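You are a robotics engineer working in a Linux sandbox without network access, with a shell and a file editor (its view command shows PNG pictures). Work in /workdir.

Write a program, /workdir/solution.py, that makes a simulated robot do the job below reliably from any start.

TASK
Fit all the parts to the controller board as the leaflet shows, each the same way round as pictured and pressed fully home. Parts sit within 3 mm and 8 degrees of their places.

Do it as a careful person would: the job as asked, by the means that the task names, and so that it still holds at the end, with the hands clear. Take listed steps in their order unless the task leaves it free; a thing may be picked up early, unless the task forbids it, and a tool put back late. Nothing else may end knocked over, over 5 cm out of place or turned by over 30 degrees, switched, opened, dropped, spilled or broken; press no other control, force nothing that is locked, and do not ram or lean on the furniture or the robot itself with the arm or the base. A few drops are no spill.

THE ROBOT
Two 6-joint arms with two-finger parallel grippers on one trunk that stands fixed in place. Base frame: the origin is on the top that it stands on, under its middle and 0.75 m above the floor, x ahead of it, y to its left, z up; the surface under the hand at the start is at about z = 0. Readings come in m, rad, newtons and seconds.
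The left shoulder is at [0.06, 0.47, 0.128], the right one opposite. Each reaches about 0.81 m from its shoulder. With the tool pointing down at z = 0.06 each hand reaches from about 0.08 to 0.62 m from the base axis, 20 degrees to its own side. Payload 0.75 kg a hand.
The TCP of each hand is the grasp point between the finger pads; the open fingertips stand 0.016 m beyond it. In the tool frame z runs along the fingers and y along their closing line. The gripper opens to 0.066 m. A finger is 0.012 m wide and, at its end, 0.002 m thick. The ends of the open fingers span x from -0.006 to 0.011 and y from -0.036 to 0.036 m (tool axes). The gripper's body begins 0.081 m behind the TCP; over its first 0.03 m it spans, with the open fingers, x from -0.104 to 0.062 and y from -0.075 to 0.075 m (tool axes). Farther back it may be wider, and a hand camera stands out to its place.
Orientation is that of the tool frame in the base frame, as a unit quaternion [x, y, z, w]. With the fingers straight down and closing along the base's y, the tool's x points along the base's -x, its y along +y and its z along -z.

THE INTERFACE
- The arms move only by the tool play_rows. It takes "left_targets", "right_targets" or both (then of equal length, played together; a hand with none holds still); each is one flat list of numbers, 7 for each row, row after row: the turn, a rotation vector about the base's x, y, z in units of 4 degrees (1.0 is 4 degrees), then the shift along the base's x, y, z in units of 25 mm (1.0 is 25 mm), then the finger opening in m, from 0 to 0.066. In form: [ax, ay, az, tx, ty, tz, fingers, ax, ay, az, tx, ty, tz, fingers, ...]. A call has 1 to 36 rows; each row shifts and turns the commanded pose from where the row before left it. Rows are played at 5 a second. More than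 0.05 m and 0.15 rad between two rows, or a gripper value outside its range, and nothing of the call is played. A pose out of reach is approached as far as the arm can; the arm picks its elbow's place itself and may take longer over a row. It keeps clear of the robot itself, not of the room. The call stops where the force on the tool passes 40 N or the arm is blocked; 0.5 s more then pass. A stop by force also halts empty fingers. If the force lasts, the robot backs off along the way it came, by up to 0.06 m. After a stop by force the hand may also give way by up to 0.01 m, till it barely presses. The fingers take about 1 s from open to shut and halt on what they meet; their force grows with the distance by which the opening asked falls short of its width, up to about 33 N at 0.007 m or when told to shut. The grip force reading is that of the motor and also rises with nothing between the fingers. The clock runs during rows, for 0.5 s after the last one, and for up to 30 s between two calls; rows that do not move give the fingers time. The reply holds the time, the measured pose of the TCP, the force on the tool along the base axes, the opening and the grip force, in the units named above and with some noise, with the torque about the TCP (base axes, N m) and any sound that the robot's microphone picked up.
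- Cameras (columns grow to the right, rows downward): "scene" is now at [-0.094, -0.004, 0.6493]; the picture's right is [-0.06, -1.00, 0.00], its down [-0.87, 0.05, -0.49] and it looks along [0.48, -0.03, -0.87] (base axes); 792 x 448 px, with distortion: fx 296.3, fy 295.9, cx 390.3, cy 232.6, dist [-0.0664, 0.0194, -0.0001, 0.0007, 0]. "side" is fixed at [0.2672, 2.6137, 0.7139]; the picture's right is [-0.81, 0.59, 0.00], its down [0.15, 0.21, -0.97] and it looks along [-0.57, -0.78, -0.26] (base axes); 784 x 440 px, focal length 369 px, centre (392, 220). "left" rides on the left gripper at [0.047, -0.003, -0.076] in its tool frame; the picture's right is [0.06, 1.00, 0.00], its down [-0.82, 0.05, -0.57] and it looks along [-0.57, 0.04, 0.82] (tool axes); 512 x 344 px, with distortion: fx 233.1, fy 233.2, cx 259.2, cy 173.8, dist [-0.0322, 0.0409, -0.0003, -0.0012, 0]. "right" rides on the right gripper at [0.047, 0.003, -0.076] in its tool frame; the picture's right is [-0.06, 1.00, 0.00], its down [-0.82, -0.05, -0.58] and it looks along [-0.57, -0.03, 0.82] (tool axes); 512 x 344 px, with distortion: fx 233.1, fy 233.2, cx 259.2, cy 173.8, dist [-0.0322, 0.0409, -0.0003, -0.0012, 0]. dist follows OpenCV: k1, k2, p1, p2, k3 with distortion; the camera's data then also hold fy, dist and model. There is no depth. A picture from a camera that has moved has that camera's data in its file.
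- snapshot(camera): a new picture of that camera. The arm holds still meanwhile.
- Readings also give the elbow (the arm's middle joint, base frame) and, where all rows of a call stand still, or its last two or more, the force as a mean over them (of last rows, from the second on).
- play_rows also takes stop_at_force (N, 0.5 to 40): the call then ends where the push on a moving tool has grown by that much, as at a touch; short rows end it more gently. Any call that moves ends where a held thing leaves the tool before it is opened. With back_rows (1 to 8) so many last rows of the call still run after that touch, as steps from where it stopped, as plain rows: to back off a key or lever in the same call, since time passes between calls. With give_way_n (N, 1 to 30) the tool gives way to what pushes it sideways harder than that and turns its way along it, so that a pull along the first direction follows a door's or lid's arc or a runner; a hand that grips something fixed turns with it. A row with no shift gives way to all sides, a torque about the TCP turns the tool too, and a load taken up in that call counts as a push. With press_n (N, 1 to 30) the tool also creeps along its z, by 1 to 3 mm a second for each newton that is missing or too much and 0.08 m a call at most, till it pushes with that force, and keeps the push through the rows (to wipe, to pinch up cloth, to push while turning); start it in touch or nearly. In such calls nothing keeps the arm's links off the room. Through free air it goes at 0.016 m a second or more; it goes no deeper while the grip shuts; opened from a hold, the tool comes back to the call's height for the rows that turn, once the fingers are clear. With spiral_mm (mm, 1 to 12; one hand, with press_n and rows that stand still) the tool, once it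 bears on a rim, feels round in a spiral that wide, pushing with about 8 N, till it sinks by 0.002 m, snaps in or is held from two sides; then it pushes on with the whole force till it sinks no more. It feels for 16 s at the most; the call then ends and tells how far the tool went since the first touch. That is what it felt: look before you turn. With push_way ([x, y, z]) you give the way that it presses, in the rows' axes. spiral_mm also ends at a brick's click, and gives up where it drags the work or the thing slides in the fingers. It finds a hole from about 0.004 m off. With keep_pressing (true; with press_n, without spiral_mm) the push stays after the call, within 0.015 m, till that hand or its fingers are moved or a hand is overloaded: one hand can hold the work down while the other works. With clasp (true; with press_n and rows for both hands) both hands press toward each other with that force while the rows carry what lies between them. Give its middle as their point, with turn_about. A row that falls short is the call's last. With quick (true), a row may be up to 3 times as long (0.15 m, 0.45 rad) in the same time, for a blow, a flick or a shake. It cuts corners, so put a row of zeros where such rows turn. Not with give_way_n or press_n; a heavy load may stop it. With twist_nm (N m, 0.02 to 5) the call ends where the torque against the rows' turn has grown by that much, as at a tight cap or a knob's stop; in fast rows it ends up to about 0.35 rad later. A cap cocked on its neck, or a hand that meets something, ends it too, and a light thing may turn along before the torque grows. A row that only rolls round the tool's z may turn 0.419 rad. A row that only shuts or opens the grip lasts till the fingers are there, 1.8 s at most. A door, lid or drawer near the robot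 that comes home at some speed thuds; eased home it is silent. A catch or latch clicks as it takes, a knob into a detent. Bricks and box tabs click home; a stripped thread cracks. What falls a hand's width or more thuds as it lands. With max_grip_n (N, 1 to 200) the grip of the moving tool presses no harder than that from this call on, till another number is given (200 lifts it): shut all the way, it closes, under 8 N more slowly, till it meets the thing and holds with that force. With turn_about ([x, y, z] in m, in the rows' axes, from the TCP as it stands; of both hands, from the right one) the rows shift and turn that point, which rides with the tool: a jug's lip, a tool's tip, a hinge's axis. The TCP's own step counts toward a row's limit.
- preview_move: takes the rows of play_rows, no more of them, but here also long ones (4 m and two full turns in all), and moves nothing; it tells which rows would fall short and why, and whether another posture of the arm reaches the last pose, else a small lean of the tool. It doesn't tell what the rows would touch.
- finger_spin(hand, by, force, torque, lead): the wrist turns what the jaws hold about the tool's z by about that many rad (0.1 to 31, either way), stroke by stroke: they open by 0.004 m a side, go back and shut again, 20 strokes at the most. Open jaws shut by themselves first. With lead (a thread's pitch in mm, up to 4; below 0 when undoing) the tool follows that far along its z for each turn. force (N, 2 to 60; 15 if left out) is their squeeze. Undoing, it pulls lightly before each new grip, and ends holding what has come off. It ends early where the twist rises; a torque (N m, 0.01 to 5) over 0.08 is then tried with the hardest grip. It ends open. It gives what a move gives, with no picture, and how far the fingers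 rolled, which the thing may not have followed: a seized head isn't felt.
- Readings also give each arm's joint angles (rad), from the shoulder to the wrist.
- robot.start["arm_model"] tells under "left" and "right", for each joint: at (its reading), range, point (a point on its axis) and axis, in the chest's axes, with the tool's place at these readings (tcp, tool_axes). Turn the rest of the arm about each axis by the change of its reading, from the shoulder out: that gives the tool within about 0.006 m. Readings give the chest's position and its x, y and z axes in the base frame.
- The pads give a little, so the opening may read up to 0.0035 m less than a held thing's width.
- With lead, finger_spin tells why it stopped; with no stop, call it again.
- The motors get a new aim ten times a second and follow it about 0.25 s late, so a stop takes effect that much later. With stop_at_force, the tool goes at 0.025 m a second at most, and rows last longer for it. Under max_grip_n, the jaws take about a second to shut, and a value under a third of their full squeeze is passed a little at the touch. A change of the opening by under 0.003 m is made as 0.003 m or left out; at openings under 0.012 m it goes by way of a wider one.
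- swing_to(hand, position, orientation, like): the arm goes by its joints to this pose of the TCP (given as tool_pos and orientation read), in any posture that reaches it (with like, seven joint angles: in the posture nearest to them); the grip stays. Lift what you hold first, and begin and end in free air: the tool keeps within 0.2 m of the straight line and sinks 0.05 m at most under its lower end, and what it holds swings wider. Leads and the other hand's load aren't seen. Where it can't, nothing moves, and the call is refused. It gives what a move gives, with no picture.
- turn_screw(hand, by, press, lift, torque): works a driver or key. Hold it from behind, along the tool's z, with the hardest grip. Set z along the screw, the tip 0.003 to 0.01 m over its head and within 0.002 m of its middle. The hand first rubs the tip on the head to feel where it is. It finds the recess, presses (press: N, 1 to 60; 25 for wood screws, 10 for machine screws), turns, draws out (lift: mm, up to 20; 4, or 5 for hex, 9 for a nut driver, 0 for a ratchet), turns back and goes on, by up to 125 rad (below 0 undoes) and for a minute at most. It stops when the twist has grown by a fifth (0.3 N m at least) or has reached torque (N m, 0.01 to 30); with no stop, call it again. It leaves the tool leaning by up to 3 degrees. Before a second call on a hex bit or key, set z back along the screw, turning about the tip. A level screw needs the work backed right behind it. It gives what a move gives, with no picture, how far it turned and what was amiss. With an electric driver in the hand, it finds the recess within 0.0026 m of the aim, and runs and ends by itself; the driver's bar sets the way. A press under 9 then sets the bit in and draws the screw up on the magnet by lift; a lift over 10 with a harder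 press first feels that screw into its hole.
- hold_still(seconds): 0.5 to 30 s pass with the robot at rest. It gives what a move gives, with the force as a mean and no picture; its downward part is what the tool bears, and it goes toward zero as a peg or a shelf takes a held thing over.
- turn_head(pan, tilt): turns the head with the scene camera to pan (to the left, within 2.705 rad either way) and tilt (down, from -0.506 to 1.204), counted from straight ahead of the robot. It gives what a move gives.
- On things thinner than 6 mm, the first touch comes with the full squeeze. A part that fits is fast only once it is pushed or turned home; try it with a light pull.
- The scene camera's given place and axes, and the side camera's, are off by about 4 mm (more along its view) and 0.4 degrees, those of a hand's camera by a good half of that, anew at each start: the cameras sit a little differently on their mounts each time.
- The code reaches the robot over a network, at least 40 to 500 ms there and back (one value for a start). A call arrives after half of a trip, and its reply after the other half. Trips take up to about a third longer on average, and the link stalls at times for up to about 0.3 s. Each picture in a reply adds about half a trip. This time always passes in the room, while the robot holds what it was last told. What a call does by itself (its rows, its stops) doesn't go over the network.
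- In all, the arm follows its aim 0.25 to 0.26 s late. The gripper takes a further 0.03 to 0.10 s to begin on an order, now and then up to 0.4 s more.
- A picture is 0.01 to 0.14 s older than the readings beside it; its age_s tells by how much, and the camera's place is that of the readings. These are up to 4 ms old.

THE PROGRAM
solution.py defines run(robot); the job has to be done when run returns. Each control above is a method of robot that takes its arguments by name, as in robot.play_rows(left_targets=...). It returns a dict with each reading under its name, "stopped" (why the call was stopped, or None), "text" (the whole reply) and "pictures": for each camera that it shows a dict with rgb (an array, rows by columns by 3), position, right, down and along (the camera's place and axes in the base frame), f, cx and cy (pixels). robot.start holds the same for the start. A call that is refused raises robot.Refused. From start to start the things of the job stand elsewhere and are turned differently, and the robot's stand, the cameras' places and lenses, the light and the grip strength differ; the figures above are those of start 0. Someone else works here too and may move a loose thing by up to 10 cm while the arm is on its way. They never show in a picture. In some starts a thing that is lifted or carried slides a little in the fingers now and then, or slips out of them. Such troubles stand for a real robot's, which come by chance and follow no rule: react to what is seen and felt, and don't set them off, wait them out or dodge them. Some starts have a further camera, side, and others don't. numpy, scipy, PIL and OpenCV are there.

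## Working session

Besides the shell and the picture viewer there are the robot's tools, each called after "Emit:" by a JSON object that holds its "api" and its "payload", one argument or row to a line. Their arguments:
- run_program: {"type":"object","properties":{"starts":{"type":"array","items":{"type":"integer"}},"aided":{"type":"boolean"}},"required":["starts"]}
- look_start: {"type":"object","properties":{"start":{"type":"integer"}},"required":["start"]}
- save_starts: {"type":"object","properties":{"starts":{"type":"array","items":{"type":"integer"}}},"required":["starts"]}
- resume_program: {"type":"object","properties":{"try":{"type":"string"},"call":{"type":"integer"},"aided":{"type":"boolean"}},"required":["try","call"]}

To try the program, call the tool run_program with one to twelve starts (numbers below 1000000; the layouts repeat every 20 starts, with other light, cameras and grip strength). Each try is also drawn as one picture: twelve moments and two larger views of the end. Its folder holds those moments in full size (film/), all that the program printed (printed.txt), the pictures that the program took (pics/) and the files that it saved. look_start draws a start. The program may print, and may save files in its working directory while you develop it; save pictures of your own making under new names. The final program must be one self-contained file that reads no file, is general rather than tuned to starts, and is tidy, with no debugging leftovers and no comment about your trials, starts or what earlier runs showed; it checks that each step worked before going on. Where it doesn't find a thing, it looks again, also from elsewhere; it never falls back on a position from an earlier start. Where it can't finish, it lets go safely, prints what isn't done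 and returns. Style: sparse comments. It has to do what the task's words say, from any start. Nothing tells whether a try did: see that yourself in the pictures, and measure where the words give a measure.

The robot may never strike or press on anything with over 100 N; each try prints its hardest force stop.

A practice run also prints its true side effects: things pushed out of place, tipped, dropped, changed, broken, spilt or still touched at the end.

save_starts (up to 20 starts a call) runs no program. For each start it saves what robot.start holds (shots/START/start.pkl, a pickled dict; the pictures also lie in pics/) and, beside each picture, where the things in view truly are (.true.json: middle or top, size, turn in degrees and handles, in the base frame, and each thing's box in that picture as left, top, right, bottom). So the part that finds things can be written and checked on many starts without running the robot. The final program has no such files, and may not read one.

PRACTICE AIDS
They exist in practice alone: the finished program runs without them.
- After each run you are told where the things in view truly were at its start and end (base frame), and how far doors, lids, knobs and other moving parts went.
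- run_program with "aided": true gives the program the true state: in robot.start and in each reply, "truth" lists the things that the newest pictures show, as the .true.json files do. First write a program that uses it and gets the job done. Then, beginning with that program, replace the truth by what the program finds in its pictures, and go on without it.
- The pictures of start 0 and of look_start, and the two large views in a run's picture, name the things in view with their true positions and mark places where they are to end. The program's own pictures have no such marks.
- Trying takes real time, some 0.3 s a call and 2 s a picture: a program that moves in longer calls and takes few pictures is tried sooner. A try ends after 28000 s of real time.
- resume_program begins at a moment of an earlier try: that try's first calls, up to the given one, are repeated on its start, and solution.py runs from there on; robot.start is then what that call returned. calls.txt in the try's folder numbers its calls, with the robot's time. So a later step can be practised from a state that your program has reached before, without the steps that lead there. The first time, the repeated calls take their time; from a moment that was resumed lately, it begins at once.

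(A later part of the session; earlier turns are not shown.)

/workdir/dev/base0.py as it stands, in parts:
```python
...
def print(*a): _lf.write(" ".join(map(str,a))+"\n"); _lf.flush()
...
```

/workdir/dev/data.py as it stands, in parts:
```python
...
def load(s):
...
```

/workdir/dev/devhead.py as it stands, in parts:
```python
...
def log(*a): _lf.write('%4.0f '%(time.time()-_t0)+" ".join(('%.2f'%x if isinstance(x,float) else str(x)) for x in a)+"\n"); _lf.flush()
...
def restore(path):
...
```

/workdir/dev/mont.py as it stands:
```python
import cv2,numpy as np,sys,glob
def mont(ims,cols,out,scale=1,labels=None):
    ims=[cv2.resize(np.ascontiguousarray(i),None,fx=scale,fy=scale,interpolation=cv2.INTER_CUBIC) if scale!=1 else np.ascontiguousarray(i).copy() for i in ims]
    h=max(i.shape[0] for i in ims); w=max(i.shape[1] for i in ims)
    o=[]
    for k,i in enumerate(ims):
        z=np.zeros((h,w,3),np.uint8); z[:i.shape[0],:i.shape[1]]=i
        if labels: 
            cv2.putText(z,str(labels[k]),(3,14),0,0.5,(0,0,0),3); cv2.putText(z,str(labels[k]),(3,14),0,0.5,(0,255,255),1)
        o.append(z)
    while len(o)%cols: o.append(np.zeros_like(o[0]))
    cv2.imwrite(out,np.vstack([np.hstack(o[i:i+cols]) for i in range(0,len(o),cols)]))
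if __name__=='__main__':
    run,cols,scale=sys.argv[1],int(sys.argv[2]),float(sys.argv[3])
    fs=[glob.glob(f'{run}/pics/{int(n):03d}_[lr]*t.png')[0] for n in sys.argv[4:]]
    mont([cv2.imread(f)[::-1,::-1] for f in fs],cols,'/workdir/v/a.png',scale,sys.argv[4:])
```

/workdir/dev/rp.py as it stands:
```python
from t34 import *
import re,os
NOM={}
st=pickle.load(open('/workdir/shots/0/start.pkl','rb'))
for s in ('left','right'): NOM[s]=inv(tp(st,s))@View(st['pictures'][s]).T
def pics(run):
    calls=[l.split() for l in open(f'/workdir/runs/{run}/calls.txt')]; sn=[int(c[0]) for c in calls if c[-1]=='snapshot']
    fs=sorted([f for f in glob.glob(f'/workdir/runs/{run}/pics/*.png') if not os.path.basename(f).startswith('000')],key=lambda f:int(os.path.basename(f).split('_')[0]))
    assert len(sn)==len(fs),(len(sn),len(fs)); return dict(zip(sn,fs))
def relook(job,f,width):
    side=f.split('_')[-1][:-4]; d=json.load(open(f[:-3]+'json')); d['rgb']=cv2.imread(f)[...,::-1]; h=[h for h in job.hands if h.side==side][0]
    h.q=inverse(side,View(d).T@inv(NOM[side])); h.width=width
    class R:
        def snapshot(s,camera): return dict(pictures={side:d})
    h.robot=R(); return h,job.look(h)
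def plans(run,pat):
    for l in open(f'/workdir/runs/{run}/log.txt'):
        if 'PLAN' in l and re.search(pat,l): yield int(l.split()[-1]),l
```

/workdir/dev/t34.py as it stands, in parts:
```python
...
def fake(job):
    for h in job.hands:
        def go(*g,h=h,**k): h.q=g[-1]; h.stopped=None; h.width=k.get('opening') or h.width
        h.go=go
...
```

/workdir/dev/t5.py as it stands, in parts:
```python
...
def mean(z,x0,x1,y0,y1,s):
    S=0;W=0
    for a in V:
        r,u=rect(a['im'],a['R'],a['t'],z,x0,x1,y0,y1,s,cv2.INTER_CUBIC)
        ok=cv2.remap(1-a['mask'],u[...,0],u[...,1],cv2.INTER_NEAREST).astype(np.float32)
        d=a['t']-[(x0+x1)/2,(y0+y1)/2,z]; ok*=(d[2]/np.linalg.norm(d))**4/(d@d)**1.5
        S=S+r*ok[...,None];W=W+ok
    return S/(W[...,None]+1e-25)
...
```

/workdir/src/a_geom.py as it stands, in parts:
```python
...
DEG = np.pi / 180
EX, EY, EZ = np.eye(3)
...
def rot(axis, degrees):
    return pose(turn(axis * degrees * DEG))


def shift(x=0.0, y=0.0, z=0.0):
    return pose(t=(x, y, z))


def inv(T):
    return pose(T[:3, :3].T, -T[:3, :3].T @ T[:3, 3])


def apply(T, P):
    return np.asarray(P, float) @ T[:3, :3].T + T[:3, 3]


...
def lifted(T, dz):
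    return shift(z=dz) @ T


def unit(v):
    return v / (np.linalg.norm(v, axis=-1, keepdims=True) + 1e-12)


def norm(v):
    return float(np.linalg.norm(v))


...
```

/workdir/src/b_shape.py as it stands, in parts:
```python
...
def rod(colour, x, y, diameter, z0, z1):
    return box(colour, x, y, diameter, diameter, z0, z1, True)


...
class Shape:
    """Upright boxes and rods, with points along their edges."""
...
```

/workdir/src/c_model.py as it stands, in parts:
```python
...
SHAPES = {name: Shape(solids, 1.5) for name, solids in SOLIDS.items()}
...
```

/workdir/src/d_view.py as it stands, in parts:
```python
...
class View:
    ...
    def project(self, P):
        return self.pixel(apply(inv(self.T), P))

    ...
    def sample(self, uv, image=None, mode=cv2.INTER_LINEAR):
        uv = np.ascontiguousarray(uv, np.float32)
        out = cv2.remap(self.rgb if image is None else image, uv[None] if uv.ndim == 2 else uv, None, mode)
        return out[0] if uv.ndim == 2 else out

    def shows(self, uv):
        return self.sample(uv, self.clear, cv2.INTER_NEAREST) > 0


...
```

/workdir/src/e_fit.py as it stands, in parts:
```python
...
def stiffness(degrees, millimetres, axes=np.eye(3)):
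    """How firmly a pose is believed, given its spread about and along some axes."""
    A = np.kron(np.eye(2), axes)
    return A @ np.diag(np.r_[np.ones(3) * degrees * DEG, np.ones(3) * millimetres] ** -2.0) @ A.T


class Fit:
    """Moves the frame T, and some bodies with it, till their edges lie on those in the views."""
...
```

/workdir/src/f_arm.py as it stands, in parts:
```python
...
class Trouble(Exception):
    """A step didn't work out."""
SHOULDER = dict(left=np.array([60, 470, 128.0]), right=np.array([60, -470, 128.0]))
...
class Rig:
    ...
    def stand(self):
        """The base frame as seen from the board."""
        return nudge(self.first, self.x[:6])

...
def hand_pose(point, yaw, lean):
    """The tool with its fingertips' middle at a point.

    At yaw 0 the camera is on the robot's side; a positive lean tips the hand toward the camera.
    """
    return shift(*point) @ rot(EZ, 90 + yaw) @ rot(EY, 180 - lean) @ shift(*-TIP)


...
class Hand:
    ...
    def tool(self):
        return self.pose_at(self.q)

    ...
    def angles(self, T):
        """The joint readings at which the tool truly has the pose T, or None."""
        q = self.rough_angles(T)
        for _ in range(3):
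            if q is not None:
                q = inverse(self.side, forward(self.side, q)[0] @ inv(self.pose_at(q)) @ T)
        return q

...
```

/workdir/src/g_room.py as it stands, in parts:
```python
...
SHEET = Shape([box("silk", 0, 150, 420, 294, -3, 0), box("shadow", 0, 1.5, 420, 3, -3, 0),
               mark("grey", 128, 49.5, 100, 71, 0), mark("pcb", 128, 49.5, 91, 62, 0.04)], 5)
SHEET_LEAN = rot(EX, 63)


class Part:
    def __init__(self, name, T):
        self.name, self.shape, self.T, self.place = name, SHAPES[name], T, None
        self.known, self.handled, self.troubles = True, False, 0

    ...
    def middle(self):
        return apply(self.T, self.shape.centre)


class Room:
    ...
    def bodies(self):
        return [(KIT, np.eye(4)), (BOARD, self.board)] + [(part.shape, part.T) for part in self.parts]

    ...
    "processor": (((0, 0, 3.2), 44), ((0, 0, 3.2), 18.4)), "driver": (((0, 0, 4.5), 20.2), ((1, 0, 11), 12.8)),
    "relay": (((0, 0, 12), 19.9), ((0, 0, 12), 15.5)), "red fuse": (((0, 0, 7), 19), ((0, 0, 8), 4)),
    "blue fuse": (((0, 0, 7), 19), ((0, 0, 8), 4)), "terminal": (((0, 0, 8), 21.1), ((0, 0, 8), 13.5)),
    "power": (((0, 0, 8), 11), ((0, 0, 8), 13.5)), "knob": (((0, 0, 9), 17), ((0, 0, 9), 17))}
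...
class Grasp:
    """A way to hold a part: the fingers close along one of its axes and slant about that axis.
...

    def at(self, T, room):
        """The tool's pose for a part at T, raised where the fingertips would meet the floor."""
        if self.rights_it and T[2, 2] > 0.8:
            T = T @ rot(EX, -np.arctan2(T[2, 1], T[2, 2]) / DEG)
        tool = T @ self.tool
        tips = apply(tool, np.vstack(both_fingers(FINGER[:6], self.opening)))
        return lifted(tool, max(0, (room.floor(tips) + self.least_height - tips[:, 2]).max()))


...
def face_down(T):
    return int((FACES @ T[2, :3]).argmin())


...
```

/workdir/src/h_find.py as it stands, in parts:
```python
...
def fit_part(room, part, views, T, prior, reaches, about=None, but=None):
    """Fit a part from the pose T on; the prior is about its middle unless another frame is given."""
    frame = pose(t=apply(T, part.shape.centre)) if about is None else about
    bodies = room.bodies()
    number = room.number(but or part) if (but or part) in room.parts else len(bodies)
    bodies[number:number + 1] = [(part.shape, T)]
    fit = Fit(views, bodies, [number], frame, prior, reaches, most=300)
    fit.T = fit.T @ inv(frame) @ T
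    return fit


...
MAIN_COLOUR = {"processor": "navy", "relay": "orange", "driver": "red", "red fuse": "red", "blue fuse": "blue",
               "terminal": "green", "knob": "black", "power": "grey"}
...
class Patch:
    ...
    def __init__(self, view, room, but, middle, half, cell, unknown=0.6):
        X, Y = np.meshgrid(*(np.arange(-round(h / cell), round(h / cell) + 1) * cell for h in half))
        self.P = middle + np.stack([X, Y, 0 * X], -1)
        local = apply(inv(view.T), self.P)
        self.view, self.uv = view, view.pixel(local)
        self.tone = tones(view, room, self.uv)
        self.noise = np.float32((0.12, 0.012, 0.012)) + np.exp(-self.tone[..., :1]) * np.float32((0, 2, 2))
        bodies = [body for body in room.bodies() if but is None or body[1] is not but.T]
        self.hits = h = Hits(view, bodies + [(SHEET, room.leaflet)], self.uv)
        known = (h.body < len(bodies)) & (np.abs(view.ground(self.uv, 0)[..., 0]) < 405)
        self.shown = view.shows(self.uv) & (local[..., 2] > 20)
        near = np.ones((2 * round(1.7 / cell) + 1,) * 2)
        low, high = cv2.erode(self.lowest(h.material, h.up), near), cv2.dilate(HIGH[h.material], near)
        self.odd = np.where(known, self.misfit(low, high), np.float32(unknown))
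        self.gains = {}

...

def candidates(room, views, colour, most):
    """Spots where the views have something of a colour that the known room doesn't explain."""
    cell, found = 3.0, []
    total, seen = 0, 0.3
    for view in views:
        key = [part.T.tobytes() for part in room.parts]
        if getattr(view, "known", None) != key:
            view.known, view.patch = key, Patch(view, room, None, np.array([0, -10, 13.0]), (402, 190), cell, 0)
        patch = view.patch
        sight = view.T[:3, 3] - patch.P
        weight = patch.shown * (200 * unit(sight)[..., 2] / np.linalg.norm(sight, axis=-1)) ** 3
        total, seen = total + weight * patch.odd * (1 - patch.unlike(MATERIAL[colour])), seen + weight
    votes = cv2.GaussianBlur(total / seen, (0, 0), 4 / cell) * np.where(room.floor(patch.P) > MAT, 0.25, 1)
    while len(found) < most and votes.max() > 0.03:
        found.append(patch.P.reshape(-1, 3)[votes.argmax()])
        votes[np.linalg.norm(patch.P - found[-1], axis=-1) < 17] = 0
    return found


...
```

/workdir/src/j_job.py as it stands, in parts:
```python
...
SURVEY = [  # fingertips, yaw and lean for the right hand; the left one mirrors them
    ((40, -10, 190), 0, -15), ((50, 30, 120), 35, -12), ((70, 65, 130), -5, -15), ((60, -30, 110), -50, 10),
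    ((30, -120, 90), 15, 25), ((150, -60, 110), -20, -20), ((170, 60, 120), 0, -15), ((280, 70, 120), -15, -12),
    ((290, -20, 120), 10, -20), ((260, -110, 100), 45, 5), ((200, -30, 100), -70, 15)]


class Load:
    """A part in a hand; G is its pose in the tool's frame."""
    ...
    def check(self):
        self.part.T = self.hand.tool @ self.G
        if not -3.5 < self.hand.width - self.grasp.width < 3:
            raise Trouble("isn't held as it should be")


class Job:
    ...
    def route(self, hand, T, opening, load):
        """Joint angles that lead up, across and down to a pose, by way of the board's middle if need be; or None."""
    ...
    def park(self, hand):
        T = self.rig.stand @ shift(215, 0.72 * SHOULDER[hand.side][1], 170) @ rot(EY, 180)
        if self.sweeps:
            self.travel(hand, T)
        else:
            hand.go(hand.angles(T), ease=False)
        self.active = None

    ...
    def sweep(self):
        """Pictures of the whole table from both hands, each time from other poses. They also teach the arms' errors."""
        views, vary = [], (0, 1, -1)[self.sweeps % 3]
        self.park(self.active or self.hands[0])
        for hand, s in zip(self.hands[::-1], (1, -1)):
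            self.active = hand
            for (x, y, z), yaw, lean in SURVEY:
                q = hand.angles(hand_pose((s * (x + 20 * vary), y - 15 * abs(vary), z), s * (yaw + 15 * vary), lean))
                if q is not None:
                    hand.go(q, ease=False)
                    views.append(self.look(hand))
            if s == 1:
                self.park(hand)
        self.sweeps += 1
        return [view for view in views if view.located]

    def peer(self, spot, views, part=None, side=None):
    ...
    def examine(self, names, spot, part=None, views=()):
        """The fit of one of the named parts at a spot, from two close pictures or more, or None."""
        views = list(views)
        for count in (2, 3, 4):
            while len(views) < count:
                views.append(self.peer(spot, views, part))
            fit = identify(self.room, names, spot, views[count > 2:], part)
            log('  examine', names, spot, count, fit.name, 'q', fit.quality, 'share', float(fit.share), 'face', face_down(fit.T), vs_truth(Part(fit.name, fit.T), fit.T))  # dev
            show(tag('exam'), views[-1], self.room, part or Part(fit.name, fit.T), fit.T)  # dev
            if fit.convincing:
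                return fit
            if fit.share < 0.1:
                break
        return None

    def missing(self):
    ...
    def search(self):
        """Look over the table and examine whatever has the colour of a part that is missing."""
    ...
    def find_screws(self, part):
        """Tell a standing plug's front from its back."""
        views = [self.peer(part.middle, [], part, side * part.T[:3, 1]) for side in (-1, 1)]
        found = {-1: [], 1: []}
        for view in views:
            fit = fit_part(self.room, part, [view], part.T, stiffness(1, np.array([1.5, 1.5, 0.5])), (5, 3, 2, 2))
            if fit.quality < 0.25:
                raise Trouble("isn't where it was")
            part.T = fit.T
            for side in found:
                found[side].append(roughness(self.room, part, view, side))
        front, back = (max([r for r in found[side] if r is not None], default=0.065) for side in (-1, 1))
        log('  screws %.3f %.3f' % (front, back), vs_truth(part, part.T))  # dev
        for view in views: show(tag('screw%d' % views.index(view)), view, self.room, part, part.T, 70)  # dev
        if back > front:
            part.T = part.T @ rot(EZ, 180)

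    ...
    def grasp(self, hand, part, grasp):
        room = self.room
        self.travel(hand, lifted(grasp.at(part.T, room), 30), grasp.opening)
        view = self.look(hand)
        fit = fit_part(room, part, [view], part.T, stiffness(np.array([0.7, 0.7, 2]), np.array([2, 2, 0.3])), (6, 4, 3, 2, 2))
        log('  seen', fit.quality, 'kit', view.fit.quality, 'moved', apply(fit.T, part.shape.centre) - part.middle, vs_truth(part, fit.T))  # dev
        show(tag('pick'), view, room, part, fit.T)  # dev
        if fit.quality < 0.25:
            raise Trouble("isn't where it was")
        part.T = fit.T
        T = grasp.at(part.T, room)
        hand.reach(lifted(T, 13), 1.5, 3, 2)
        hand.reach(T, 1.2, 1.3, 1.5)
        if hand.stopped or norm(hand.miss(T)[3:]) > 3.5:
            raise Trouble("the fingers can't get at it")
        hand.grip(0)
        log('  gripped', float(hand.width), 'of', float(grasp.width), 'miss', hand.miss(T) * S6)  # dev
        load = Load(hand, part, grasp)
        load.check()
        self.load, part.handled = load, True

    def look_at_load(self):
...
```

View /workdir/v/a.png

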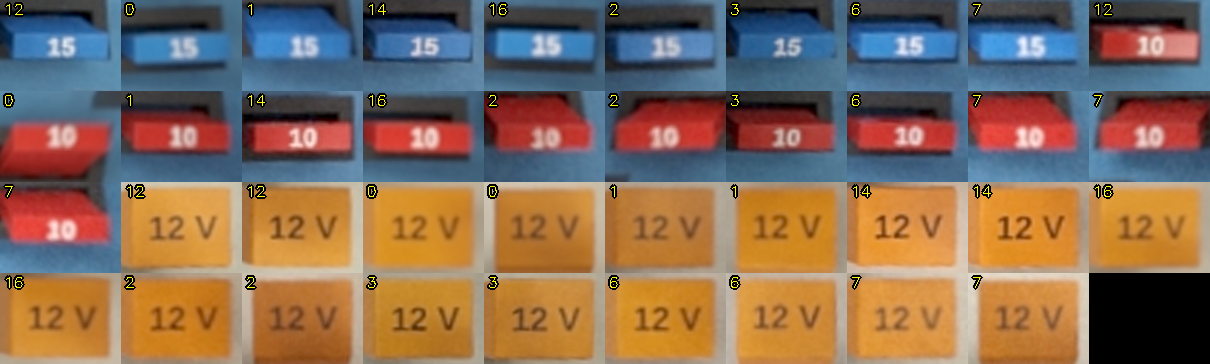

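```bash
cd /workdir/dev && export OMP_NUM_THREADS=1 && cat > t37.py <<'E'
from lib import *
out=pickle.load(open('labels.pkl','rb'))
arc=lambda cx,cy,rx,ry,a,b:[(cx+rx*np.cos(t*DEG),cy+ry*np.sin(t*DEG)) for t in np.linspace(a,b,9)]
GL={'1':[[(.1,.8),(.5,1),(.5,0)],[(.1,0),(.9,0)]],'0':[arc(.5,.5,.42,.5,0,180)+arc(.5,.5,.42,.5,180,360)],
 '2':[arc(.5,.75,.4,.25,170,-30)+[(.1,0),(.95,0)]],'5':[[(.85,1),(.2,1),(.15,.55)]+arc(.5,.32,.42,.32,130,-160)],'V':[[(0,1),(.5,0),(1,1)]]}
def tpl(spec,h,th,blur):
    im=np.zeros((160,400),np.float32)
    for ch,x0,x1 in spec:
        for s in GL[ch]:
            P=np.array(s)*(x1-x0,-h)+(x0,h/2); cv2.polylines(im,[np.rint(P*20+(200,80)).astype(np.int32)],False,1,int(th*20))
    im=cv2.resize(cv2.GaussianBlur(im,(0,0),blur*20),None,fx=.25,fy=.25,interpolation=cv2.INTER_AREA); a=int((spec[-1][2]+.8)*5); b=int((h/2+.6)*5)
    return im[20-b:20+b,50-a:50+a]
def score(im,t,name):
    g=np.log(im+12); g=-g[...,0] if name=='relay' else g[...,1] if name=='red fuse' else g[...,0]
    H,W=t.shape; g=g[45-H//2-7:46+H//2+7,60-W//2-10:61+W//2+10]
    return [cv2.matchTemplate(np.ascontiguousarray(x),t,cv2.TM_CCOEFF_NORMED).max() for x in(g,g[::-1,::-1])]
from scipy.optimize import minimize
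for name,txt,p0 in(('relay','12V',[-6.4,-3.6,-3.1,-.2,2.4,6.4,4.2,.55,.3]),('red fuse','10',[-2.5,-.2,.2,2.5,2.9,.65,.3]),('blue fuse','15',[-2.5,-.2,.2,2.5,2.9,.65,.3])):
    ims=[o[3] for o in out if o[2]==name]; n=len(txt)
    def ev(p): t=tpl([(c,p[2*i],p[2*i+1]) for i,c in enumerate(txt)],*p[2*n:]); return np.array([score(im,t,name) for im in ims])
    p=np.array(p0); best=ev(p)[:,0].mean()
    for it in range(3):
        for i in range(len(p)-1):
            for d in(-.1,.1):
                while True:
                    q=p.copy(); q[i]+=d; v=ev(q)[:,0].mean()
                    if v>best+1e-3 and (i!=2*n+1 or q[i]>.3): p,best=q,v
                    else: break
    s=ev(p); print(name,p); print(s[:,0],'\n',s[:,0]-s[:,1])
E
python3 t37.py
```

```text
relay [-6.6  -3.7  -3.1  -0.2   2.7   6.2   4.    0.65  0.3 ]
[0.95 0.96 0.93 0.94 0.95 0.95 0.96 0.95 0.94 0.93 0.94 0.94 0.94 0.94 0.93 0.94 0.95 0.94] 
 [0.7  0.67 0.65 0.68 0.67 0.68 0.67 0.67 0.7  0.63 0.65 0.69 0.69 0.72 0.65 0.67 0.66 0.72]
red fuse [-2.2  -0.4   0.3   2.4   2.9   1.35  0.3 ]
[0.93 0.96 0.96 0.96 0.96 0.96 0.97 0.94 0.97 0.97 0.98 0.95] 
 [0.29 0.18 0.16 0.31 0.19 0.23 0.2  0.27 0.25 0.2  0.23 0.2 ]
blue fuse [-2.2  -0.2   0.2   2.6   2.8   1.25  0.3 ]
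[0.97 0.95 0.94 0.95 0.93 0.94 0.96 0.96 0.95] 
 [0.16 0.11 0.09 0.19 0.13 0.15 0.2  0.13 0.13]
```

```bash
cd /workdir/dev && export OMP_NUM_THREADS=1 && cat > t38.py <<'E'
from lib import *
out=pickle.load(open('labels.pkl','rb'))
STROKES = {"1": [(1, 8), (5, 10), (5, 0), (1, 0), (9, 0)], " ": [(5, 5)], "V": [(0, 10), (5, 0), (10, 10)],
           "0": [(4, 0), (1, 2), (1, 8), (4, 10), (6, 10), (9, 8), (9, 2), (6, 0), (4, 0)],
           "2": [(1, 8), (3, 10), (7, 10), (9, 8), (8, 6), (1, 0), (9, 0)],
           "5": [(8, 10), (2, 10), (1, 5), (6, 6), (9, 4), (8, 1), (5, 0), (1, 1)]}
def tpl(spec,w,h,th):
    im=np.zeros((round(20*h)+24,round(20*(2*spec[-1][1]+w))+32),np.float32)
    for ch,x in spec:
        P=(np.array(STROKES[ch])/10-.5)*(w,-h)+(x,0); cv2.polylines(im,[np.rint(P*20+np.array(im.shape[::-1])/2).astype(np.int32)],False,1,int(th*20))
    return cv2.GaussianBlur(im,(0,0),5)[::4,::4]
def score(im,t,name):
    g=np.log(im+12); g=-g[...,0] if name=='relay' else g[...,1] if name=='red fuse' else g[...,0]
    H,W=t.shape; g=g[45-H//2-7:46+H//2+7,60-W//2-10:61+W//2+10]
    return [cv2.matchTemplate(np.ascontiguousarray(x),t,cv2.TM_CCOEFF_NORMED).max() for x in(g,g[::-1,::-1])]
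for name,spec,w,h in(('relay',[('1',-5),('2',-1.6),('V',4.5)],3.1,4),('red fuse',[('1',-1.3),('0',1.3)],2.1,2.9),('blue fuse',[('1',-1.3),('5',1.3)],2.1,2.9)):
  for th in(.5,.7,.9,1.1):
    t=tpl(spec,w,h,th); s=np.array([score(o[3],t,name) for o in out if o[2]==name]); print(name,th,s[:,0].min().round(2),s[:,0].mean().round(2),np.sort(s[:,0]-s[:,1]))
E
python3 t38.py
```

```text
relay 0.5 0.88 0.91 [0.64 0.66 0.66 0.67 0.68 0.68 0.68 0.69 0.69 0.7  0.7  0.71 0.71 0.72 0.72 0.73 0.73 0.73]
relay 0.7 0.9 0.92 [0.64 0.67 0.67 0.68 0.68 0.68 0.69 0.69 0.7  0.7  0.7  0.71 0.71 0.73 0.73 0.74 0.74 0.75]
relay 0.9 0.88 0.91 [0.62 0.65 0.66 0.66 0.67 0.67 0.67 0.68 0.68 0.68 0.7  0.7  0.71 0.71 0.72 0.74 0.74 0.75]
relay 1.1 0.86 0.89 [0.59 0.62 0.63 0.64 0.64 0.64 0.65 0.65 0.65 0.66 0.67 0.68 0.68 0.69 0.7  0.72 0.72 0.74]
red fuse 0.5 0.76 0.79 [0.2  0.21 0.21 0.21 0.21 0.23 0.23 0.24 0.25 0.27 0.32 0.36]
red fuse 0.7 0.81 0.83 [0.2  0.21 0.21 0.22 0.22 0.24 0.24 0.26 0.26 0.28 0.33 0.37]
red fuse 0.9 0.85 0.88 [0.2  0.21 0.22 0.22 0.22 0.24 0.25 0.26 0.28 0.29 0.34 0.38]
red fuse 1.1 0.87 0.9 [0.19 0.21 0.22 0.23 0.23 0.23 0.25 0.27 0.28 0.3  0.32 0.38]
blue fuse 0.5 0.76 0.81 [0.16 0.17 0.19 0.19 0.2  0.23 0.24 0.27 0.31]
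blue fuse 0.7 0.81 0.85 [0.16 0.18 0.19 0.2  0.21 0.23 0.24 0.28 0.31]
blue fuse 0.9 0.85 0.89 [0.16 0.17 0.19 0.2  0.2  0.24 0.24 0.29 0.3 ]
blue fuse 1.1 0.87 0.89 [0.15 0.16 0.18 0.19 0.19 0.22 0.23 0.28 0.28]
```

```bash
cd /workdir && export OMP_NUM_THREADS=1 && cat src/b_shape.py | sed -n 1,45p && cat src/e_fit.py | sed -n 1,60p
```

```text
# ---------------------------------------------------------------- shapes

COLOURS = dict(
    table=(189, 183, 168), mat=(76, 128, 172), pcb=(50, 133, 76), black=(52, 52, 54), hole=(12, 12, 12),
    silk=(228, 228, 226), metal=(187, 188, 189), gold=(175, 150, 85), red=(205, 47, 42), maroon=(85, 18, 20),
    orange=(215, 135, 44), green=(65, 160, 88), pit=(15, 55, 22), grey=(141, 145, 149), shadow=(50, 50, 52),
    navy=(47, 80, 156), blue=(48, 128, 210))
MATERIAL = {name: i for i, name in enumerate(COLOURS)}
PALETTE = np.array(list(COLOURS.values()), np.float32)
FACES = np.array([EX, -EX, EY, -EY, EZ, -EZ])
CORNERS = np.array([(x, y, z) for x in (-1, 1) for y in (-1, 1) for z in (-1, 1)], float)


def box(colour, x, y, sx, sy, z0, z1, is_round=False):
    return (x, y, (z0 + z1) / 2, sx / 2, sy / 2, (z1 - z0) / 2, MATERIAL[colour], is_round)


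def rod(colour, x, y, diameter, z0, z1):
    return box(colour, x, y, diameter, diameter, z0, z1, True)


def mark(colour, x, y, sx, sy, z):
    return box(colour, x, y, sx, sy, z, z + 0.04)


class Shape:
    """Upright boxes and rods, with points along their edges."""

    def __init__(self, solids, spacing, like=None):
        self.solids = s = np.array(solids, float)
        self.mid, self.half = s[:, :3], s[:, 3:6]
        self.material, self.round = s[:, 6].astype(int), s[:, 7] > 0
        self.corners = self.mid[:, None] + self.half[:, None] * CORNERS
        self.low, self.high = self.corners.min((0, 1)), self.corners.max((0, 1))
        self.centre, self.size = (self.low + self.high) / 2, self.high - self.low
        self.spots = like.spots if like else self.edge_spots(spacing)
        self.owner = self.spots[:, 0].astype(int)
        self.points = self.mid[self.owner] + self.half[self.owner] * self.spots[:, 1:4]
        self.tangents = self.spots[:, 4:]

    def edge_spots(self, spacing):
        spots = []
        for i, half in enumerate(self.half):
            if self.round[i]:
                for a in np.linspace(0, 2 * np.pi, max(6, int(6.3 * half[0] / spacing)), False):
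# ---------------------------------------------------------------- fitting poses to pictures

def stiffness(degrees, millimetres, axes=np.eye(3)):
    """How firmly a pose is believed, given its spread about and along some axes."""
    A = np.kron(np.eye(2), axes)
    return A @ np.diag(np.r_[np.ones(3) * degrees * DEG, np.ones(3) * millimetres] ** -2.0) @ A.T


class Fit:
    """Moves the frame T, and some bodies with it, till their edges lie on those in the views."""

    def __init__(self, views, bodies, chosen, T, prior, reaches, belief=None, most=700):
        belief = T if belief is None else belief
        rides = {b: inv(T) @ bodies[b][1] for b in chosen}
        moved = np.inf
        for step, reach in enumerate(reaches):
            if moved > 1.5:
                now = [(shape, T @ rides[b] if b in rides else P) for b, (shape, P) in enumerate(bodies)]
                edges = [Edges(v, now, chosen, learn=step > 0, most=most) for v in views]
                edges = [(E, apply(inv(T), E.P)) for E in edges if E.count > 3]
                moved = np.inf if step == 0 else 0
            rows = [(np.zeros((0, 6)), np.zeros(0), np.zeros(0), np.zeros(0))]
            for E, local in edges:
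                P = apply(T, local)
                found, sure = E.match(P, reach)
                s = E.slopes(P)
                rows.append((np.c_[np.cross(P - T[:3, 3], s), s], found - np.sum(E.view.project(P) * E.normal, 1),
                             sure, np.minimum(E.contrast / 20, 1)))
            J, miss, sure, plain = map(np.concatenate, zip(*rows))
            d, off = np.zeros(6), gap(belief, T)
            for width in (0.8 * reach, 0.5 * reach, 0.3 * reach):
                w = sure / (1 + ((miss - J @ d) / width) ** 2) ** 2
                self.information = J.T @ (J * w[:, None]) / (0.25 * reach) ** 2
                d = np.linalg.solve(self.information + prior, J.T @ (w * miss) / (0.25 * reach) ** 2 + prior @ off)
            T = nudge(T, d)
            moved += np.abs(J @ d).max(initial=0)
        self.T, self.count = T, len(miss)
        self.support = float(np.sum(sure * np.exp(-(miss - J @ d) ** 2)))
        self.quality = self.support / (plain.sum() + 3)


def best_shift(edges, reach):
    """The shift in pixels that lays most edges on the picture's."""
    _, fit, strength = edges.responses(edges.P, 2 * reach)
    good = ((fit.clip(0.45) - 0.45) * strength / (strength + 10)).astype(np.float32)
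    good = cv2.GaussianBlur(good, (9, 1), 0.7 + reach / 15)
    shifts = np.mgrid[-reach:reach + 1, -reach:reach + 1].reshape(2, -1)
    k = np.rint(edges.normal @ shifts).astype(int) + 2 * reach
    votes = np.take_along_axis(good, k, 1).sum(0) * (1 - 0.1 * np.sum(shifts ** 2, 0) / reach ** 2)
    return shifts[:, votes.argmax()]


def locate(view, bodies, chosen, tool, prior, search=0):
    """Correct the camera's pose by bodies of known place; the fit's pose is that of the tool."""
    mount, belief = inv(tool) @ view.T, tool
    if search:
        edges = Edges(view, bodies, chosen, most=400)
        if edges.count > 20:
            du, dv = best_shift(edges, search) / view.f
            view.T = view.T @ pose(turn([dv, -du, 0]))
```

```bash
cd /workdir && export OMP_NUM_THREADS=1 && python3 - <<'E'
def sub(p,*pairs):
    s=open(p).read()
    for a,b in pairs:
        assert s.count(a)==1,(p,a,s.count(a)); s=s.replace(a,b)
    open(p,'w').write(s)
sub('src/h_find.py',
('''    bodies[number:number + 1] = [(part.shape, T)]
    fit = Fit(views, bodies, [number], frame, prior, reaches, most=300)
    fit.T = fit.T @ inv(frame) @ T
    return fit
''','''
    def fit_from(start, reaches):
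        bodies[number:number + 1] = [(part.shape, start)]
        fit = Fit(views, bodies, [number], frame, prior, reaches, most=300)
        fit.T = fit.T @ inv(frame) @ start
        return fit

    fit = fit_from(T, reaches)
    if part.name == "terminal" and 0.2 < fit.quality < 0.6:  # its poles are alike, so the fit may be one pole off
        other = max((fit_from(fit.T @ shift(x), (3, 2, 2)) for x in (-5.08, 5.08)), key=lambda other: other.support)
        return other if other.support > 1.2 * fit.support else fit
    return fit
'''),
("bodies + [(SHEET, room.leaflet)], self.uv)","bodies + [(SHEET, room.leaflet), (TRUNK, room.rig.stand)], self.uv)"),
("np.array([0, -10, 13.0]), (402, 190), cell, 0)","np.array([0, -30, 13.0]), (402, 231), cell, 0)"),
('''def candidates(room,''','''STROKES = {"0": [(4, 0), (1, 2), (1, 8), (4, 10), (6, 10), (9, 8), (9, 2), (6, 0), (4, 0)],
           "1": [(1, 8), (5, 10), (5, 0), (1, 0), (9, 0)],
           "2": [(1, 8), (3, 10), (7, 10), (9, 8), (8, 6), (1, 0), (9, 0)],
           "5": [(8, 10), (2, 10), (1, 5), (6, 6), (9, 4), (8, 1), (5, 0), (1, 1)],
           "V": [(0, 10), (5, 0), (10, 10)]}
LABELS = {  # the letters on a part's top, their places and size, and how their ink differs from the ground
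    "relay": ("12V", (-5, -1.6, 4.5), (3.1, 4), -EX), "red fuse": ("10", (-1.3, 1.3), (2.1, 2.9), EY),
    "blue fuse": ("15", (-1.3, 1.3), (2.1, 2.9), EX)}


def read_label(part, view):
    """How well the lettering on a part matches as it is thought to stand, and turned half round."""
    letters, xs, size, ink = LABELS[part.name]
    half = np.array([xs[-1] + size[0] / 2 + 0.8, size[1] / 2 + 0.6])
    drawn = np.zeros(np.rint(40 * half[::-1]).astype(int), np.float32)
    for letter, x in zip(letters, xs):
        line = (np.array(STROKES[letter]) / 10 - 0.5) * size + (x, 0) + half
        cv2.polylines(drawn, [np.rint(20 * line).astype(np.int32)], False, 1, 17)
    drawn = cv2.GaussianBlur(drawn, (0, 0), 5)[::4, ::4]
    X, Y = np.meshgrid(*(np.arange(-h, h, 0.2) for h in half + (2, 1.5)))
    P = apply(part.T, np.stack([X, Y, 0 * X + part.shape.high[2]], -1))
    if part.T[:3, 2] @ unit(view.T[:3, 3] - P[0, 0]) < 0.4:
        return 0, 0
    seen = (np.log(view.sample(view.project(P)) + 12) @ ink).astype(np.float32)
    return [cv2.matchTemplate(image.copy(), drawn, cv2.TM_CCOEFF_NORMED).max() for image in (seen, seen[::-1, ::-1])]


def seems_reversed(room, part, view):
    """Whether a picture shows a part turned half round from how it is thought to stand."""
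    if part.name in LABELS:
        thought, turned = read_label(part, view)
        log('  label', float(thought), float(turned))  # dev
        return turned > max(0.75, thought + 0.08)
    if part.name in ("processor", "driver"):
        thought, turned = (fit_part(room, part, [view], part.T @ rot(EZ, yaw), stiffness(1, 1), (4, 3, 2, 2)).support
                           for yaw in (0, 180))
        log('  ways', thought, turned)  # dev
        return turned > 1.2 * thought
    return False


def candidates(room,'''))
sub('src/g_room.py',
("SHEET_LEAN = rot(EX, 63)\n",'''SHEET_LEAN = rot(EX, 63)
TRUNK = Shape([rod("black", 0, 0, 70, 0, 700), rod("black", 0, 0, 130, 0, 40)]
              + [rod("black", x, y, 220, 0, 110) for x, y, _ in SHOULDER.values()], 100)
'''),
('"red fuse": (((0, 0, 7), 19), ((0, 0, 8), 4)),','"red fuse": (((0, 0, 7), 19), ((0, 0, 9.3), 4)),'),
('"blue fuse": (((0, 0, 7), 19), ((0, 0, 8), 4)),','"blue fuse": (((0, 0, 7), 19), ((0, 0, 9.3), 4)),'),
("self.known, self.handled, self.troubles = True, False, 0","self.known, self.handled, self.troubles, self.higher = True, False, 0, 0"))
sub('src/j_job.py',
('''((200, -30, 100), -70, 15)]
''','''((200, -30, 100), -70, 15)]
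NEAR_SURVEY = [((130, -170, 110), 90, -5), ((290, -150, 110), 90, -5), ((170, -170, 120), -90, 10)]
'''),
("            for (x, y, z), yaw, lean in SURVEY:","            for (x, y, z), yaw, lean in SURVEY + NEAR_SURVEY * (self.sweeps > 0):"),
('''            if fit.share < 0.1:
                break
''','''            if fit.share < 0.1:
                break
            spot = apply(fit.T, SHAPES[fit.name].centre)
'''),
('''        if fit.quality < 0.25:
            raise Trouble("isn't where it was")
        part.T = fit.T
        T = grasp.at(part.T, room)
''','''        if fit.quality < 0.25:
            raise Trouble("isn't where it was")
        part.T = fit.T
        if seems_reversed(room, part, view):
            part.T = part.T @ rot(EZ, 180)
            raise Trouble("stands the other way round")
        T = lifted(grasp.at(part.T, room), part.higher)
'''),
('''        load = Load(hand, part, grasp)
        load.check()
        self.load, part.handled = load, True
''','''        if not grasp.holds(hand.width):  # the fingers have passed over it, or met what it stands in
            part.higher = np.clip(part.higher + 1.2 * np.sign(hand.width - grasp.width), -2.4, 2.4)
            raise Trouble("was missed by the fingers")
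        self.load, part.handled, part.higher = Load(hand, part, grasp), True, 0
'''),
("        if not -3.5 < self.hand.width - self.grasp.width < 3:\n","        if not self.grasp.holds(self.hand.width):\n"))
sub('src/g_room.py',
('''    def at(self, T, room):
''','''    def holds(self, width):
        return -3.5 < width - self.width < 3

    def at(self, T, room):
'''))
E
cat > dev/t39.py <<'E'
from rp import *
import lib
rows=[]
lib.log=lambda *a: rows.append(a[1:])
for run in sorted(os.path.basename(r) for r in glob.glob('/workdir/runs/031_*')):
    P=pics(run)
    for n,l in plans(run,r'(relay|fuse|processor|driver)'):
        job,d=restore(f'{run}/ck_{n}'); name=d['place'][0]; mid=np.array([float(x) for x in re.search(r'\) \[(.*?)\]',l).group(1).split()])
        part=min([p for p in job.room.parts if p.name==name],key=lambda p:norm(p.middle-mid)); key=eval(re.search(r'(left|right) (\(.*?\))',l).group(2))
        k=min(c for c in P if c>n); h,v=relook(job,P[k],Grasp(name,*key).opening)
        fit=fit_part(job.room,part,[v],part.T,stiffness(np.array([0.7,0.7,2]),np.array([2,2,0.3])),(6,4,3,2,2)); part.T=fit.T; del rows[:]
        r=seems_reversed(job.room,part,v); a,b=rows[-1]
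        if a or b: print(run[9:],n,name,'f',face_down(part.T),'q %.2f'%fit.quality,'%.2f'%(b/a if name in('processor','driver') else b-a),'%.2f'%a if name in LABELS else '','REVERSED' if r else '')
E
cd dev && python3 t39.py > t39.out; for n in processor driver relay fuse; do echo "== $n"; grep $n t39.out | awk '{ $1=$1; print }' | sed -E 's/^([0-9]+) ([0-9]+) [a-z ]+ f /\1:\2 f/' | tr '\n' ';'; echo; done
```

```text
== processor
0:99 f4 q 0.56 1.00;0:116 f3 q 0.55 0.49;0:132 f5 q 0.25 0.71;1:107 f5 q 0.49 0.43;14:100 f4 q 0.54 1.01;14:119 f3 q 0.55 0.42;14:135 f5 q 0.02 1.06;14:193 f5 q 0.60 0.47;16:102 f4 q 0.53 1.02;16:116 f4 q 0.54 1.00;16:131 f3 q 0.54 0.40;16:147 f5 q 0.62 0.29;2:99 f5 q 0.55 0.43;2:113 f5 q 0.55 0.44;2:130 f5 q 0.51 0.30;3:101 f5 q 0.48 0.40;6:96 f5 q 0.43 0.39;7:100 f4 q 0.51 1.00;7:116 f3 q 0.24 2.68 REVERSED;7:125 f2 q 0.60 0.34;7:142 f5 q 0.52 0.47;7:160 f5 q 0.54 0.45;
== driver
0:154 f4 q 0.55 0.91;0:168 f2 q 0.64 0.68;0:181 f5 q 0.57 0.60;0:206 f3 q 0.44 0.71;0:222 f3 q 0.65 0.64;0:236 f5 q 0.56 0.56;0:256 f4 q 0.48 1.00;0:270 f3 q 0.69 0.71;0:286 f5 q 0.51 0.41;1:129 f3 q 0.46 0.99;1:146 f3 q 0.65 0.72;1:163 f5 q 0.42 0.45;1:188 f3 q 0.53 0.77;1:204 f3 q 0.66 0.65;1:221 f5 q 0.55 0.60;1:244 f3 q 0.59 0.89;1:259 f3 q 0.66 0.67;1:277 f5 q 0.50 0.63;14:213 f3 q 0.54 0.70;14:228 f5 q 0.60 0.28;14:249 f3 q 0.51 0.67;14:262 f3 q 0.65 0.70;14:278 f5 q 0.62 0.29;14:303 f3 q 0.56 0.72;14:320 f5 q 0.61 0.24;16:167 f3 q 0.63 0.63;16:180 f3 q 0.68 0.65;16:194 f5 q 0.64 0.30;16:231 f3 q 0.55 0.66;16:246 f5 q 0.62 0.32;16:266 f4 q 0.70 0.94;16:279 f3 q 0.67 0.72;16:296 f5 q 0.61 0.64;2:152 f4 q 0.45 0.87;2:165 f2 q 0.67 0.63;2:180 f5 q 0.61 0.65;2:199 f3 q 0.52 0.85;2:216 f3 q 0.64 0.70;2:232 f5 q 0.55 0.50;2:256 f3 q 0.52 0.80;2:272 f3 q 0.64 0.72;2:287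 f5 q 0.57 0.37;3:124 f3 q 0.44 0.70;3:137 f3 q 0.63 0.69;3:153 f5 q 0.60 0.30;3:174 f0 q 0.63 0.66;3:194 f5 q 0.61 0.35;3:215 f4 q 0.35 0.91;3:233 f2 q 0.59 0.68;3:247 f5 q 0.62 0.43;6:121 f3 q 0.40 0.82;6:136 f3 q 0.60 0.68;6:151 f5 q 0.65 0.61;6:178 f3 q 0.37 0.77;6:194 f5 q 0.47 0.77;6:214 f3 q 0.58 0.69;6:230 f5 q 0.56 0.65;7:179 f3 q 0.39 0.80;7:192 f3 q 0.63 0.73;7:207 f5 q 0.54 0.27;7:233 f3 q 0.46 0.75;7:246 f3 q 0.69 0.70;7:262 f5 q 0.66 0.65;7:282 f4 q 0.59 0.96;7:296 f3 q 0.64 0.70;7:312 f5 q 0.48 0.60;
== relay
0:339 f5 q 0.57 -0.66 0.89;0:374 f3 q 0.74 -0.70 0.92;0:395 f5 q 0.59 -0.70 0.91;1:297 f3 q 0.63 -0.64 0.90;1:317 f5 q 0.46 -0.67 0.90;1:356 f3 q 0.63 -0.71 0.93;1:371 f5 q 0.55 -0.71 0.92;14:341 f3 q 0.75 -0.75 0.91;14:357 f5 q 0.49 -0.66 0.90;14:404 f5 q 0.55 -0.66 0.90;16:348 f5 q 0.55 -0.70 0.90;16:369 f3 q 0.65 -0.67 0.91;16:385 f5 q 0.49 -0.59 0.85;2:309 f3 q 0.61 -0.70 0.91;2:324 f5 q 0.57 -0.64 0.88;2:379 f5 q 0.55 -0.70 0.90;3:302 f5 q 0.52 -0.71 0.90;3:351 f5 q 0.42 -0.77 0.91;6:267 f3 q 0.71 -0.73 0.93;6:283 f5 q 0.55 -0.65 0.89;6:318 f3 q 0.70 -0.71 0.92;6:334 f5 q 0.56 -0.68 0.90;7:348 f3 q 0.66 -0.70 0.92;7:363 f5 q 0.42 -0.67 0.91;7:400 f3 q 0.70 -0.69 0.93;7:419 f5 q 0.59 -0.73 0.91;
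== fuse
0:436 f3 q 0.71 -0.35 0.86;0:452 f5 q 0.37 -0.18 0.83;0:489 f3 q 0.71 -0.29 0.86;0:505 f5 q 0.40 -0.15 0.85;1:409 f3 q 0.73 -0.36 0.88;1:426 f5 q 0.40 -0.18 0.84;1:464 f3 q 0.71 -0.25 0.86;1:485 f5 q 0.44 -0.14 0.86;14:427 f3 q 0.63 -0.29 0.84;14:443 f3 q 0.70 -0.44 0.92;14:461 f5 q 0.45 -0.35 0.92;14:499 f3 q 0.71 -0.35 0.93;14:517 f5 q 0.53 -0.26 0.87;16:422 f3 q 0.69 -0.38 0.89;16:453 f5 q 0.39 -0.20 0.85;16:488 f3 q 0.73 -0.28 0.85;16:507 f5 q 0.53 -0.19 0.85;2:442 f3 q 0.74 -0.35 0.88;2:460 f5 q 0.35 -0.22 0.83;2:471 f5 q 0.38 -0.20 0.84;2:510 f3 q 0.75 -0.28 0.87;2:529 f5 q 0.50 -0.20 0.87;3:391 f3 q 0.70 -0.41 0.92;3:408 f5 q 0.42 -0.31 0.87;3:449 f3 q 0.73 -0.34 0.90;3:465 f5 q 0.36 -0.25 0.89;6:393 f5 q 0.31 -0.25 0.86;6:434 f3 q 0.73 -0.32 0.87;6:451 f5 q 0.56 -0.18 0.86;7:460 f3 q 0.69 -0.36 0.86;7:479 f5 q 0.39 -0.22 0.85;7:491 f5 q 0.36 -0.24 0.87;7:502 f5 q 0.36 -0.23 0.84;7:540 f3 q 0.65 -0.27 0.89;7:559 f5 q 0.60 -0.16 0.87;
```

```bash
cd /workdir && export OMP_NUM_THREADS=1 && python3 - <<'E'
p='src/j_job.py'; s=open(p).read()
old=s[s.index("                q = hand.angles(hand_pose((s * (x + 20 * vary)"):s.index("            if s == 1:\n                self.park(hand)")]
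new='''                T = hand_pose((s * (x + 20 * vary), y - 15 * abs(vary), z), s * (yaw + 15 * vary), lean)
                stops = self.route(hand, T, 66, None) if self.sweeps else [hand.angles(T)]
                if stops and stops[0] is not None:
                    hand.go(*stops, ease=False, opening=66)
                    views.append(self.look(hand))
'''
s=s.replace(old,new)
s=s.replace("        return [view for view in views if view.located]\n","        return [view for view in views if view.located or len(self.rig.sightings) > 40]\n")
open(p,'w').write(s)
E
cat > dev/t40.py <<'E'
from rp import *
for run,n in(('031_start0',99),('031_start3',101),('031_start16',102)):
    job,d=restore(f'{run}/ck_{n}'); fake(job); print(run,job.rig.stand[:3,3],len(job.rig.sightings))
    for sw in(1,2,3):
        job.sweeps=sw; cover=[]
        def look(h):
            class V: located=True; T=h.tool@h.mount
            cover.append(V.T); return V
        job.look=look; t=time.time(); v=job.sweep(); print(' sweep',sw,len(v),time.time()-t)
        if sw==1:
            X,Y=np.meshgrid(np.arange(-400,401,25),np.arange(200,-261,-30)); P=np.stack([X,Y,0*X+8],-1); W=0
            for T in cover:
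                L=apply(inv(T),P); u=L[...,:2]/L[...,2:].clip(1)*233; s=T[:3,3]-P
                W=W+(np.abs(u[...,0])<250)*(u[...,1]>-170)*(u[...,1]<165)*(L[...,2]>20)*((u[...,1]>20)|(np.abs(u[...,0])<45))*(200*unit(s)[...,2]/np.linalg.norm(s,axis=-1))**3
            if run=='031_start0':
                for y,r in zip(Y[:,0],W): print('%5d'%y,''.join('%2d'%min(9,int(3*w)) for w in r))
E
cd dev && python3 t40.py
```

```text
031_start0 [ -70.4  -323.64    0.56] 42
 sweep 1 25 1.3352606296539307
  200  0 0 1 1 1 1 1 1 1 1 1 1 1 1 1 1 1 1 1 1 1 1 1 1 1 1 1 1 1 1 1 0 0
  170  0 1 1 1 1 1 1 1 1 1 1 1 1 1 1 1 1 2 2 2 2 2 2 2 2 2 2 2 2 1 1 1 0
  140  1 0 1 2 2 2 0 2 2 2 2 2 1 1 2 2 2 2 3 2 2 3 2 2 2 2 1 2 2 1 1 1 1
  110  0 0 2 2 2 2 1 2 2 2 3 1 2 2 2 2 2 2 3 3 3 2 2 2 2 1 1 2 2 2 0 0 0
   80  0 1 1 3 3 3 1 3 4 3 3 1 1 1 1 2 2 2 4 3 3 3 3 3 3 3 1 3 3 3 1 1 0
   50  0 0 0 4 5 4 2 4 5 5 2 2 1 1 1 2 3 3 5 6 5 4 4 4 4 4 2 4 4 4 0 0 0
   20  0 0 0 5 5 6 2 5 5 5 3 3 3 2 2 1 2 4 4 7 8 5 3 5 5 4 3 6 5 5 0 0 0
  -10  0 0 0 5 6 6 3 6 4 5 4 2 2 3 0 0 1 1 4 8 7 6 4 5 4 6 3 6 6 5 0 0 0
  -40  0 0 2 2 3 3 2 4 7 3 3 2 3 3 3 1 1 2 4 4 6 2 3 3 6 3 2 3 3 2 2 0 0
  -70  0 0 2 2 2 0 1 4 3 4 3 0 3 3 1 1 2 2 2 4 1 0 3 3 3 4 1 0 2 2 2 0 0
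 -100  0 1 2 2 3 2 2 1 3 4 3 0 0 0 2 2 3 2 3 1 1 1 3 4 3 1 2 2 2 2 2 1 0
 -130  0 0 3 3 7 6 3 1 2 3 2 0 0 4 3 3 1 3 3 0 0 0 2 3 0 1 3 4 6 3 3 0 0
 -160  0 0 3 3 7 3 2 2 6 8 3 2 2 1 1 1 1 1 1 1 2 2 5 8 6 2 2 3 7 3 3 0 0
 -190  0 0 0 3 3 3 2 3 6 6 3 2 2 1 1 1 1 1 1 1 2 2 3 6 6 2 2 3 3 3 3 0 0
 -220  0 0 0 0 0 0 0 1 0 3 0 2 2 1 1 1 1 1 1 1 2 2 2 0 0 1 1 0 0 0 0 0 0
 -250  0 0 0 0 0 0 0 0 0 0 0 0 0 0 1 1 0 1 1 0 0 0 0 0 0 0 0 0 0 0 0 0 0
 sweep 2 25 1.7753005027770996
 sweep 3 25 1.6653649806976318
031_start3 [  31.72 -320.07    0.3 ] 43
 sweep 1 27 1.3957605361938477
 sweep 2 25 1.8046889305114746
 sweep 3 25 1.4646425247192383
031_start16 [ -17.68 -324.41   -0.13] 43
 sweep 1 28 1.4327640533447266
 sweep 2 26 1.4483168125152588
 sweep 3 25 1.4437172412872314
```

```bash
cd /workdir && export OMP_NUM_THREADS=1 && sed -i 's/((170, -170, 120), -90, 10)\]/((170, -170, 120), -90, 10),\n               ((-70, -195, 120), 90, -5)]/; s/len(self.rig.sightings) > 40/len(self.rig.sightings) > 30/' src/j_job.py && cat > dev/t41.py <<'E'
from rp import *
for run in sorted(os.path.basename(r) for r in glob.glob('/workdir/runs/031_*')):
    P=pics(run); n=next(plans(run,''))[0]; job,d=restore(f'{run}/ck_{n}'); parts=job.room.parts; job.room.parts=[]
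    views=[relook(job,P[k],66)[1] for k in sorted(P)[:22]]; views=[v for v in views if v.located]; t=time.time(); s=''
    for colour in dict.fromkeys(MAIN_COLOUR.values()):
        tried=[]
        while True:
            left=[p for p in parts if MAIN_COLOUR[p.name]==colour and p not in job.room.parts]
            if not left: break
            sp=[x for x in candidates(job.room,views,colour,8) if all(norm(x-o)>12 for o in tried)]
            if not sp or len(tried)>7: s+=' MISSED '+colour; break
            tried.append(sp[0]); p=min(left,key=lambda p:norm(p.middle[:2]-sp[0][:2]))
            if norm(p.middle[:2]-sp[0][:2])<18: job.room.parts.append(p)
            else: s+=' false %s %s'%(colour,sp[0][:2])
    print(run,len(views),'%.0f s'%(time.time()-t),s)
E
cd dev && python3 t41.py; grep -c examine ../runs/031_*/log.txt | tr '\n' ' '
```

```text
031_start0 21 25 s 
031_start1 22 25 s  false green [318. -24.]
031_start14 21 25 s 
031_start16 22 26 s 
031_start2 22 26 s 
031_start3 22 27 s 
031_start6 22 27 s 
031_start7 21 24 s 
../runs/031_start0/log.txt:16 ../runs/031_start1/log.txt:19 ../runs/031_start14/log.txt:18 ../runs/031_start16/log.txt:18 ../runs/031_start2/log.txt:27 ../runs/031_start3/log.txt:17 ../runs/031_start6/log.txt:18 ../runs/031_start7/log.txt:18 
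```

```bash
cd /workdir && export OMP_NUM_THREADS=1 && cat > dev/t42.py <<'E'
from rp import *
ims=[];nm=[]
for run in sorted(os.path.basename(r) for r in glob.glob('/workdir/runs/031_*')):
    P=pics(run); n=next(plans(run,''))[0]; job,d=restore(f'{run}/ck_{n}')
    views=[relook(job,P[k],66)[1] for k in sorted(P)[:22]]; views=[v for v in views if v.located]
    X,Y=np.meshgrid(np.arange(72,184,.36),np.arange(92,8,-.36)); Q=apply(job.room.leaflet,np.stack([X,Y,0*X],-1))
    v=max(views,key=lambda v:v.shows(v.project(Q)).mean()**8/norm(v.T[:3,3]-Q[100,150])); a=v.sample(v.project(Q),None,cv2.INTER_CUBIC)
    ims.append(a.clip(0,255).astype(np.uint8)[...,::-1].copy()); nm.append(run[9:])
mont(ims,4,'/workdir/v/a.png',1,nm)
E
cd dev && python3 t42.py
```

```text
(no output)
```

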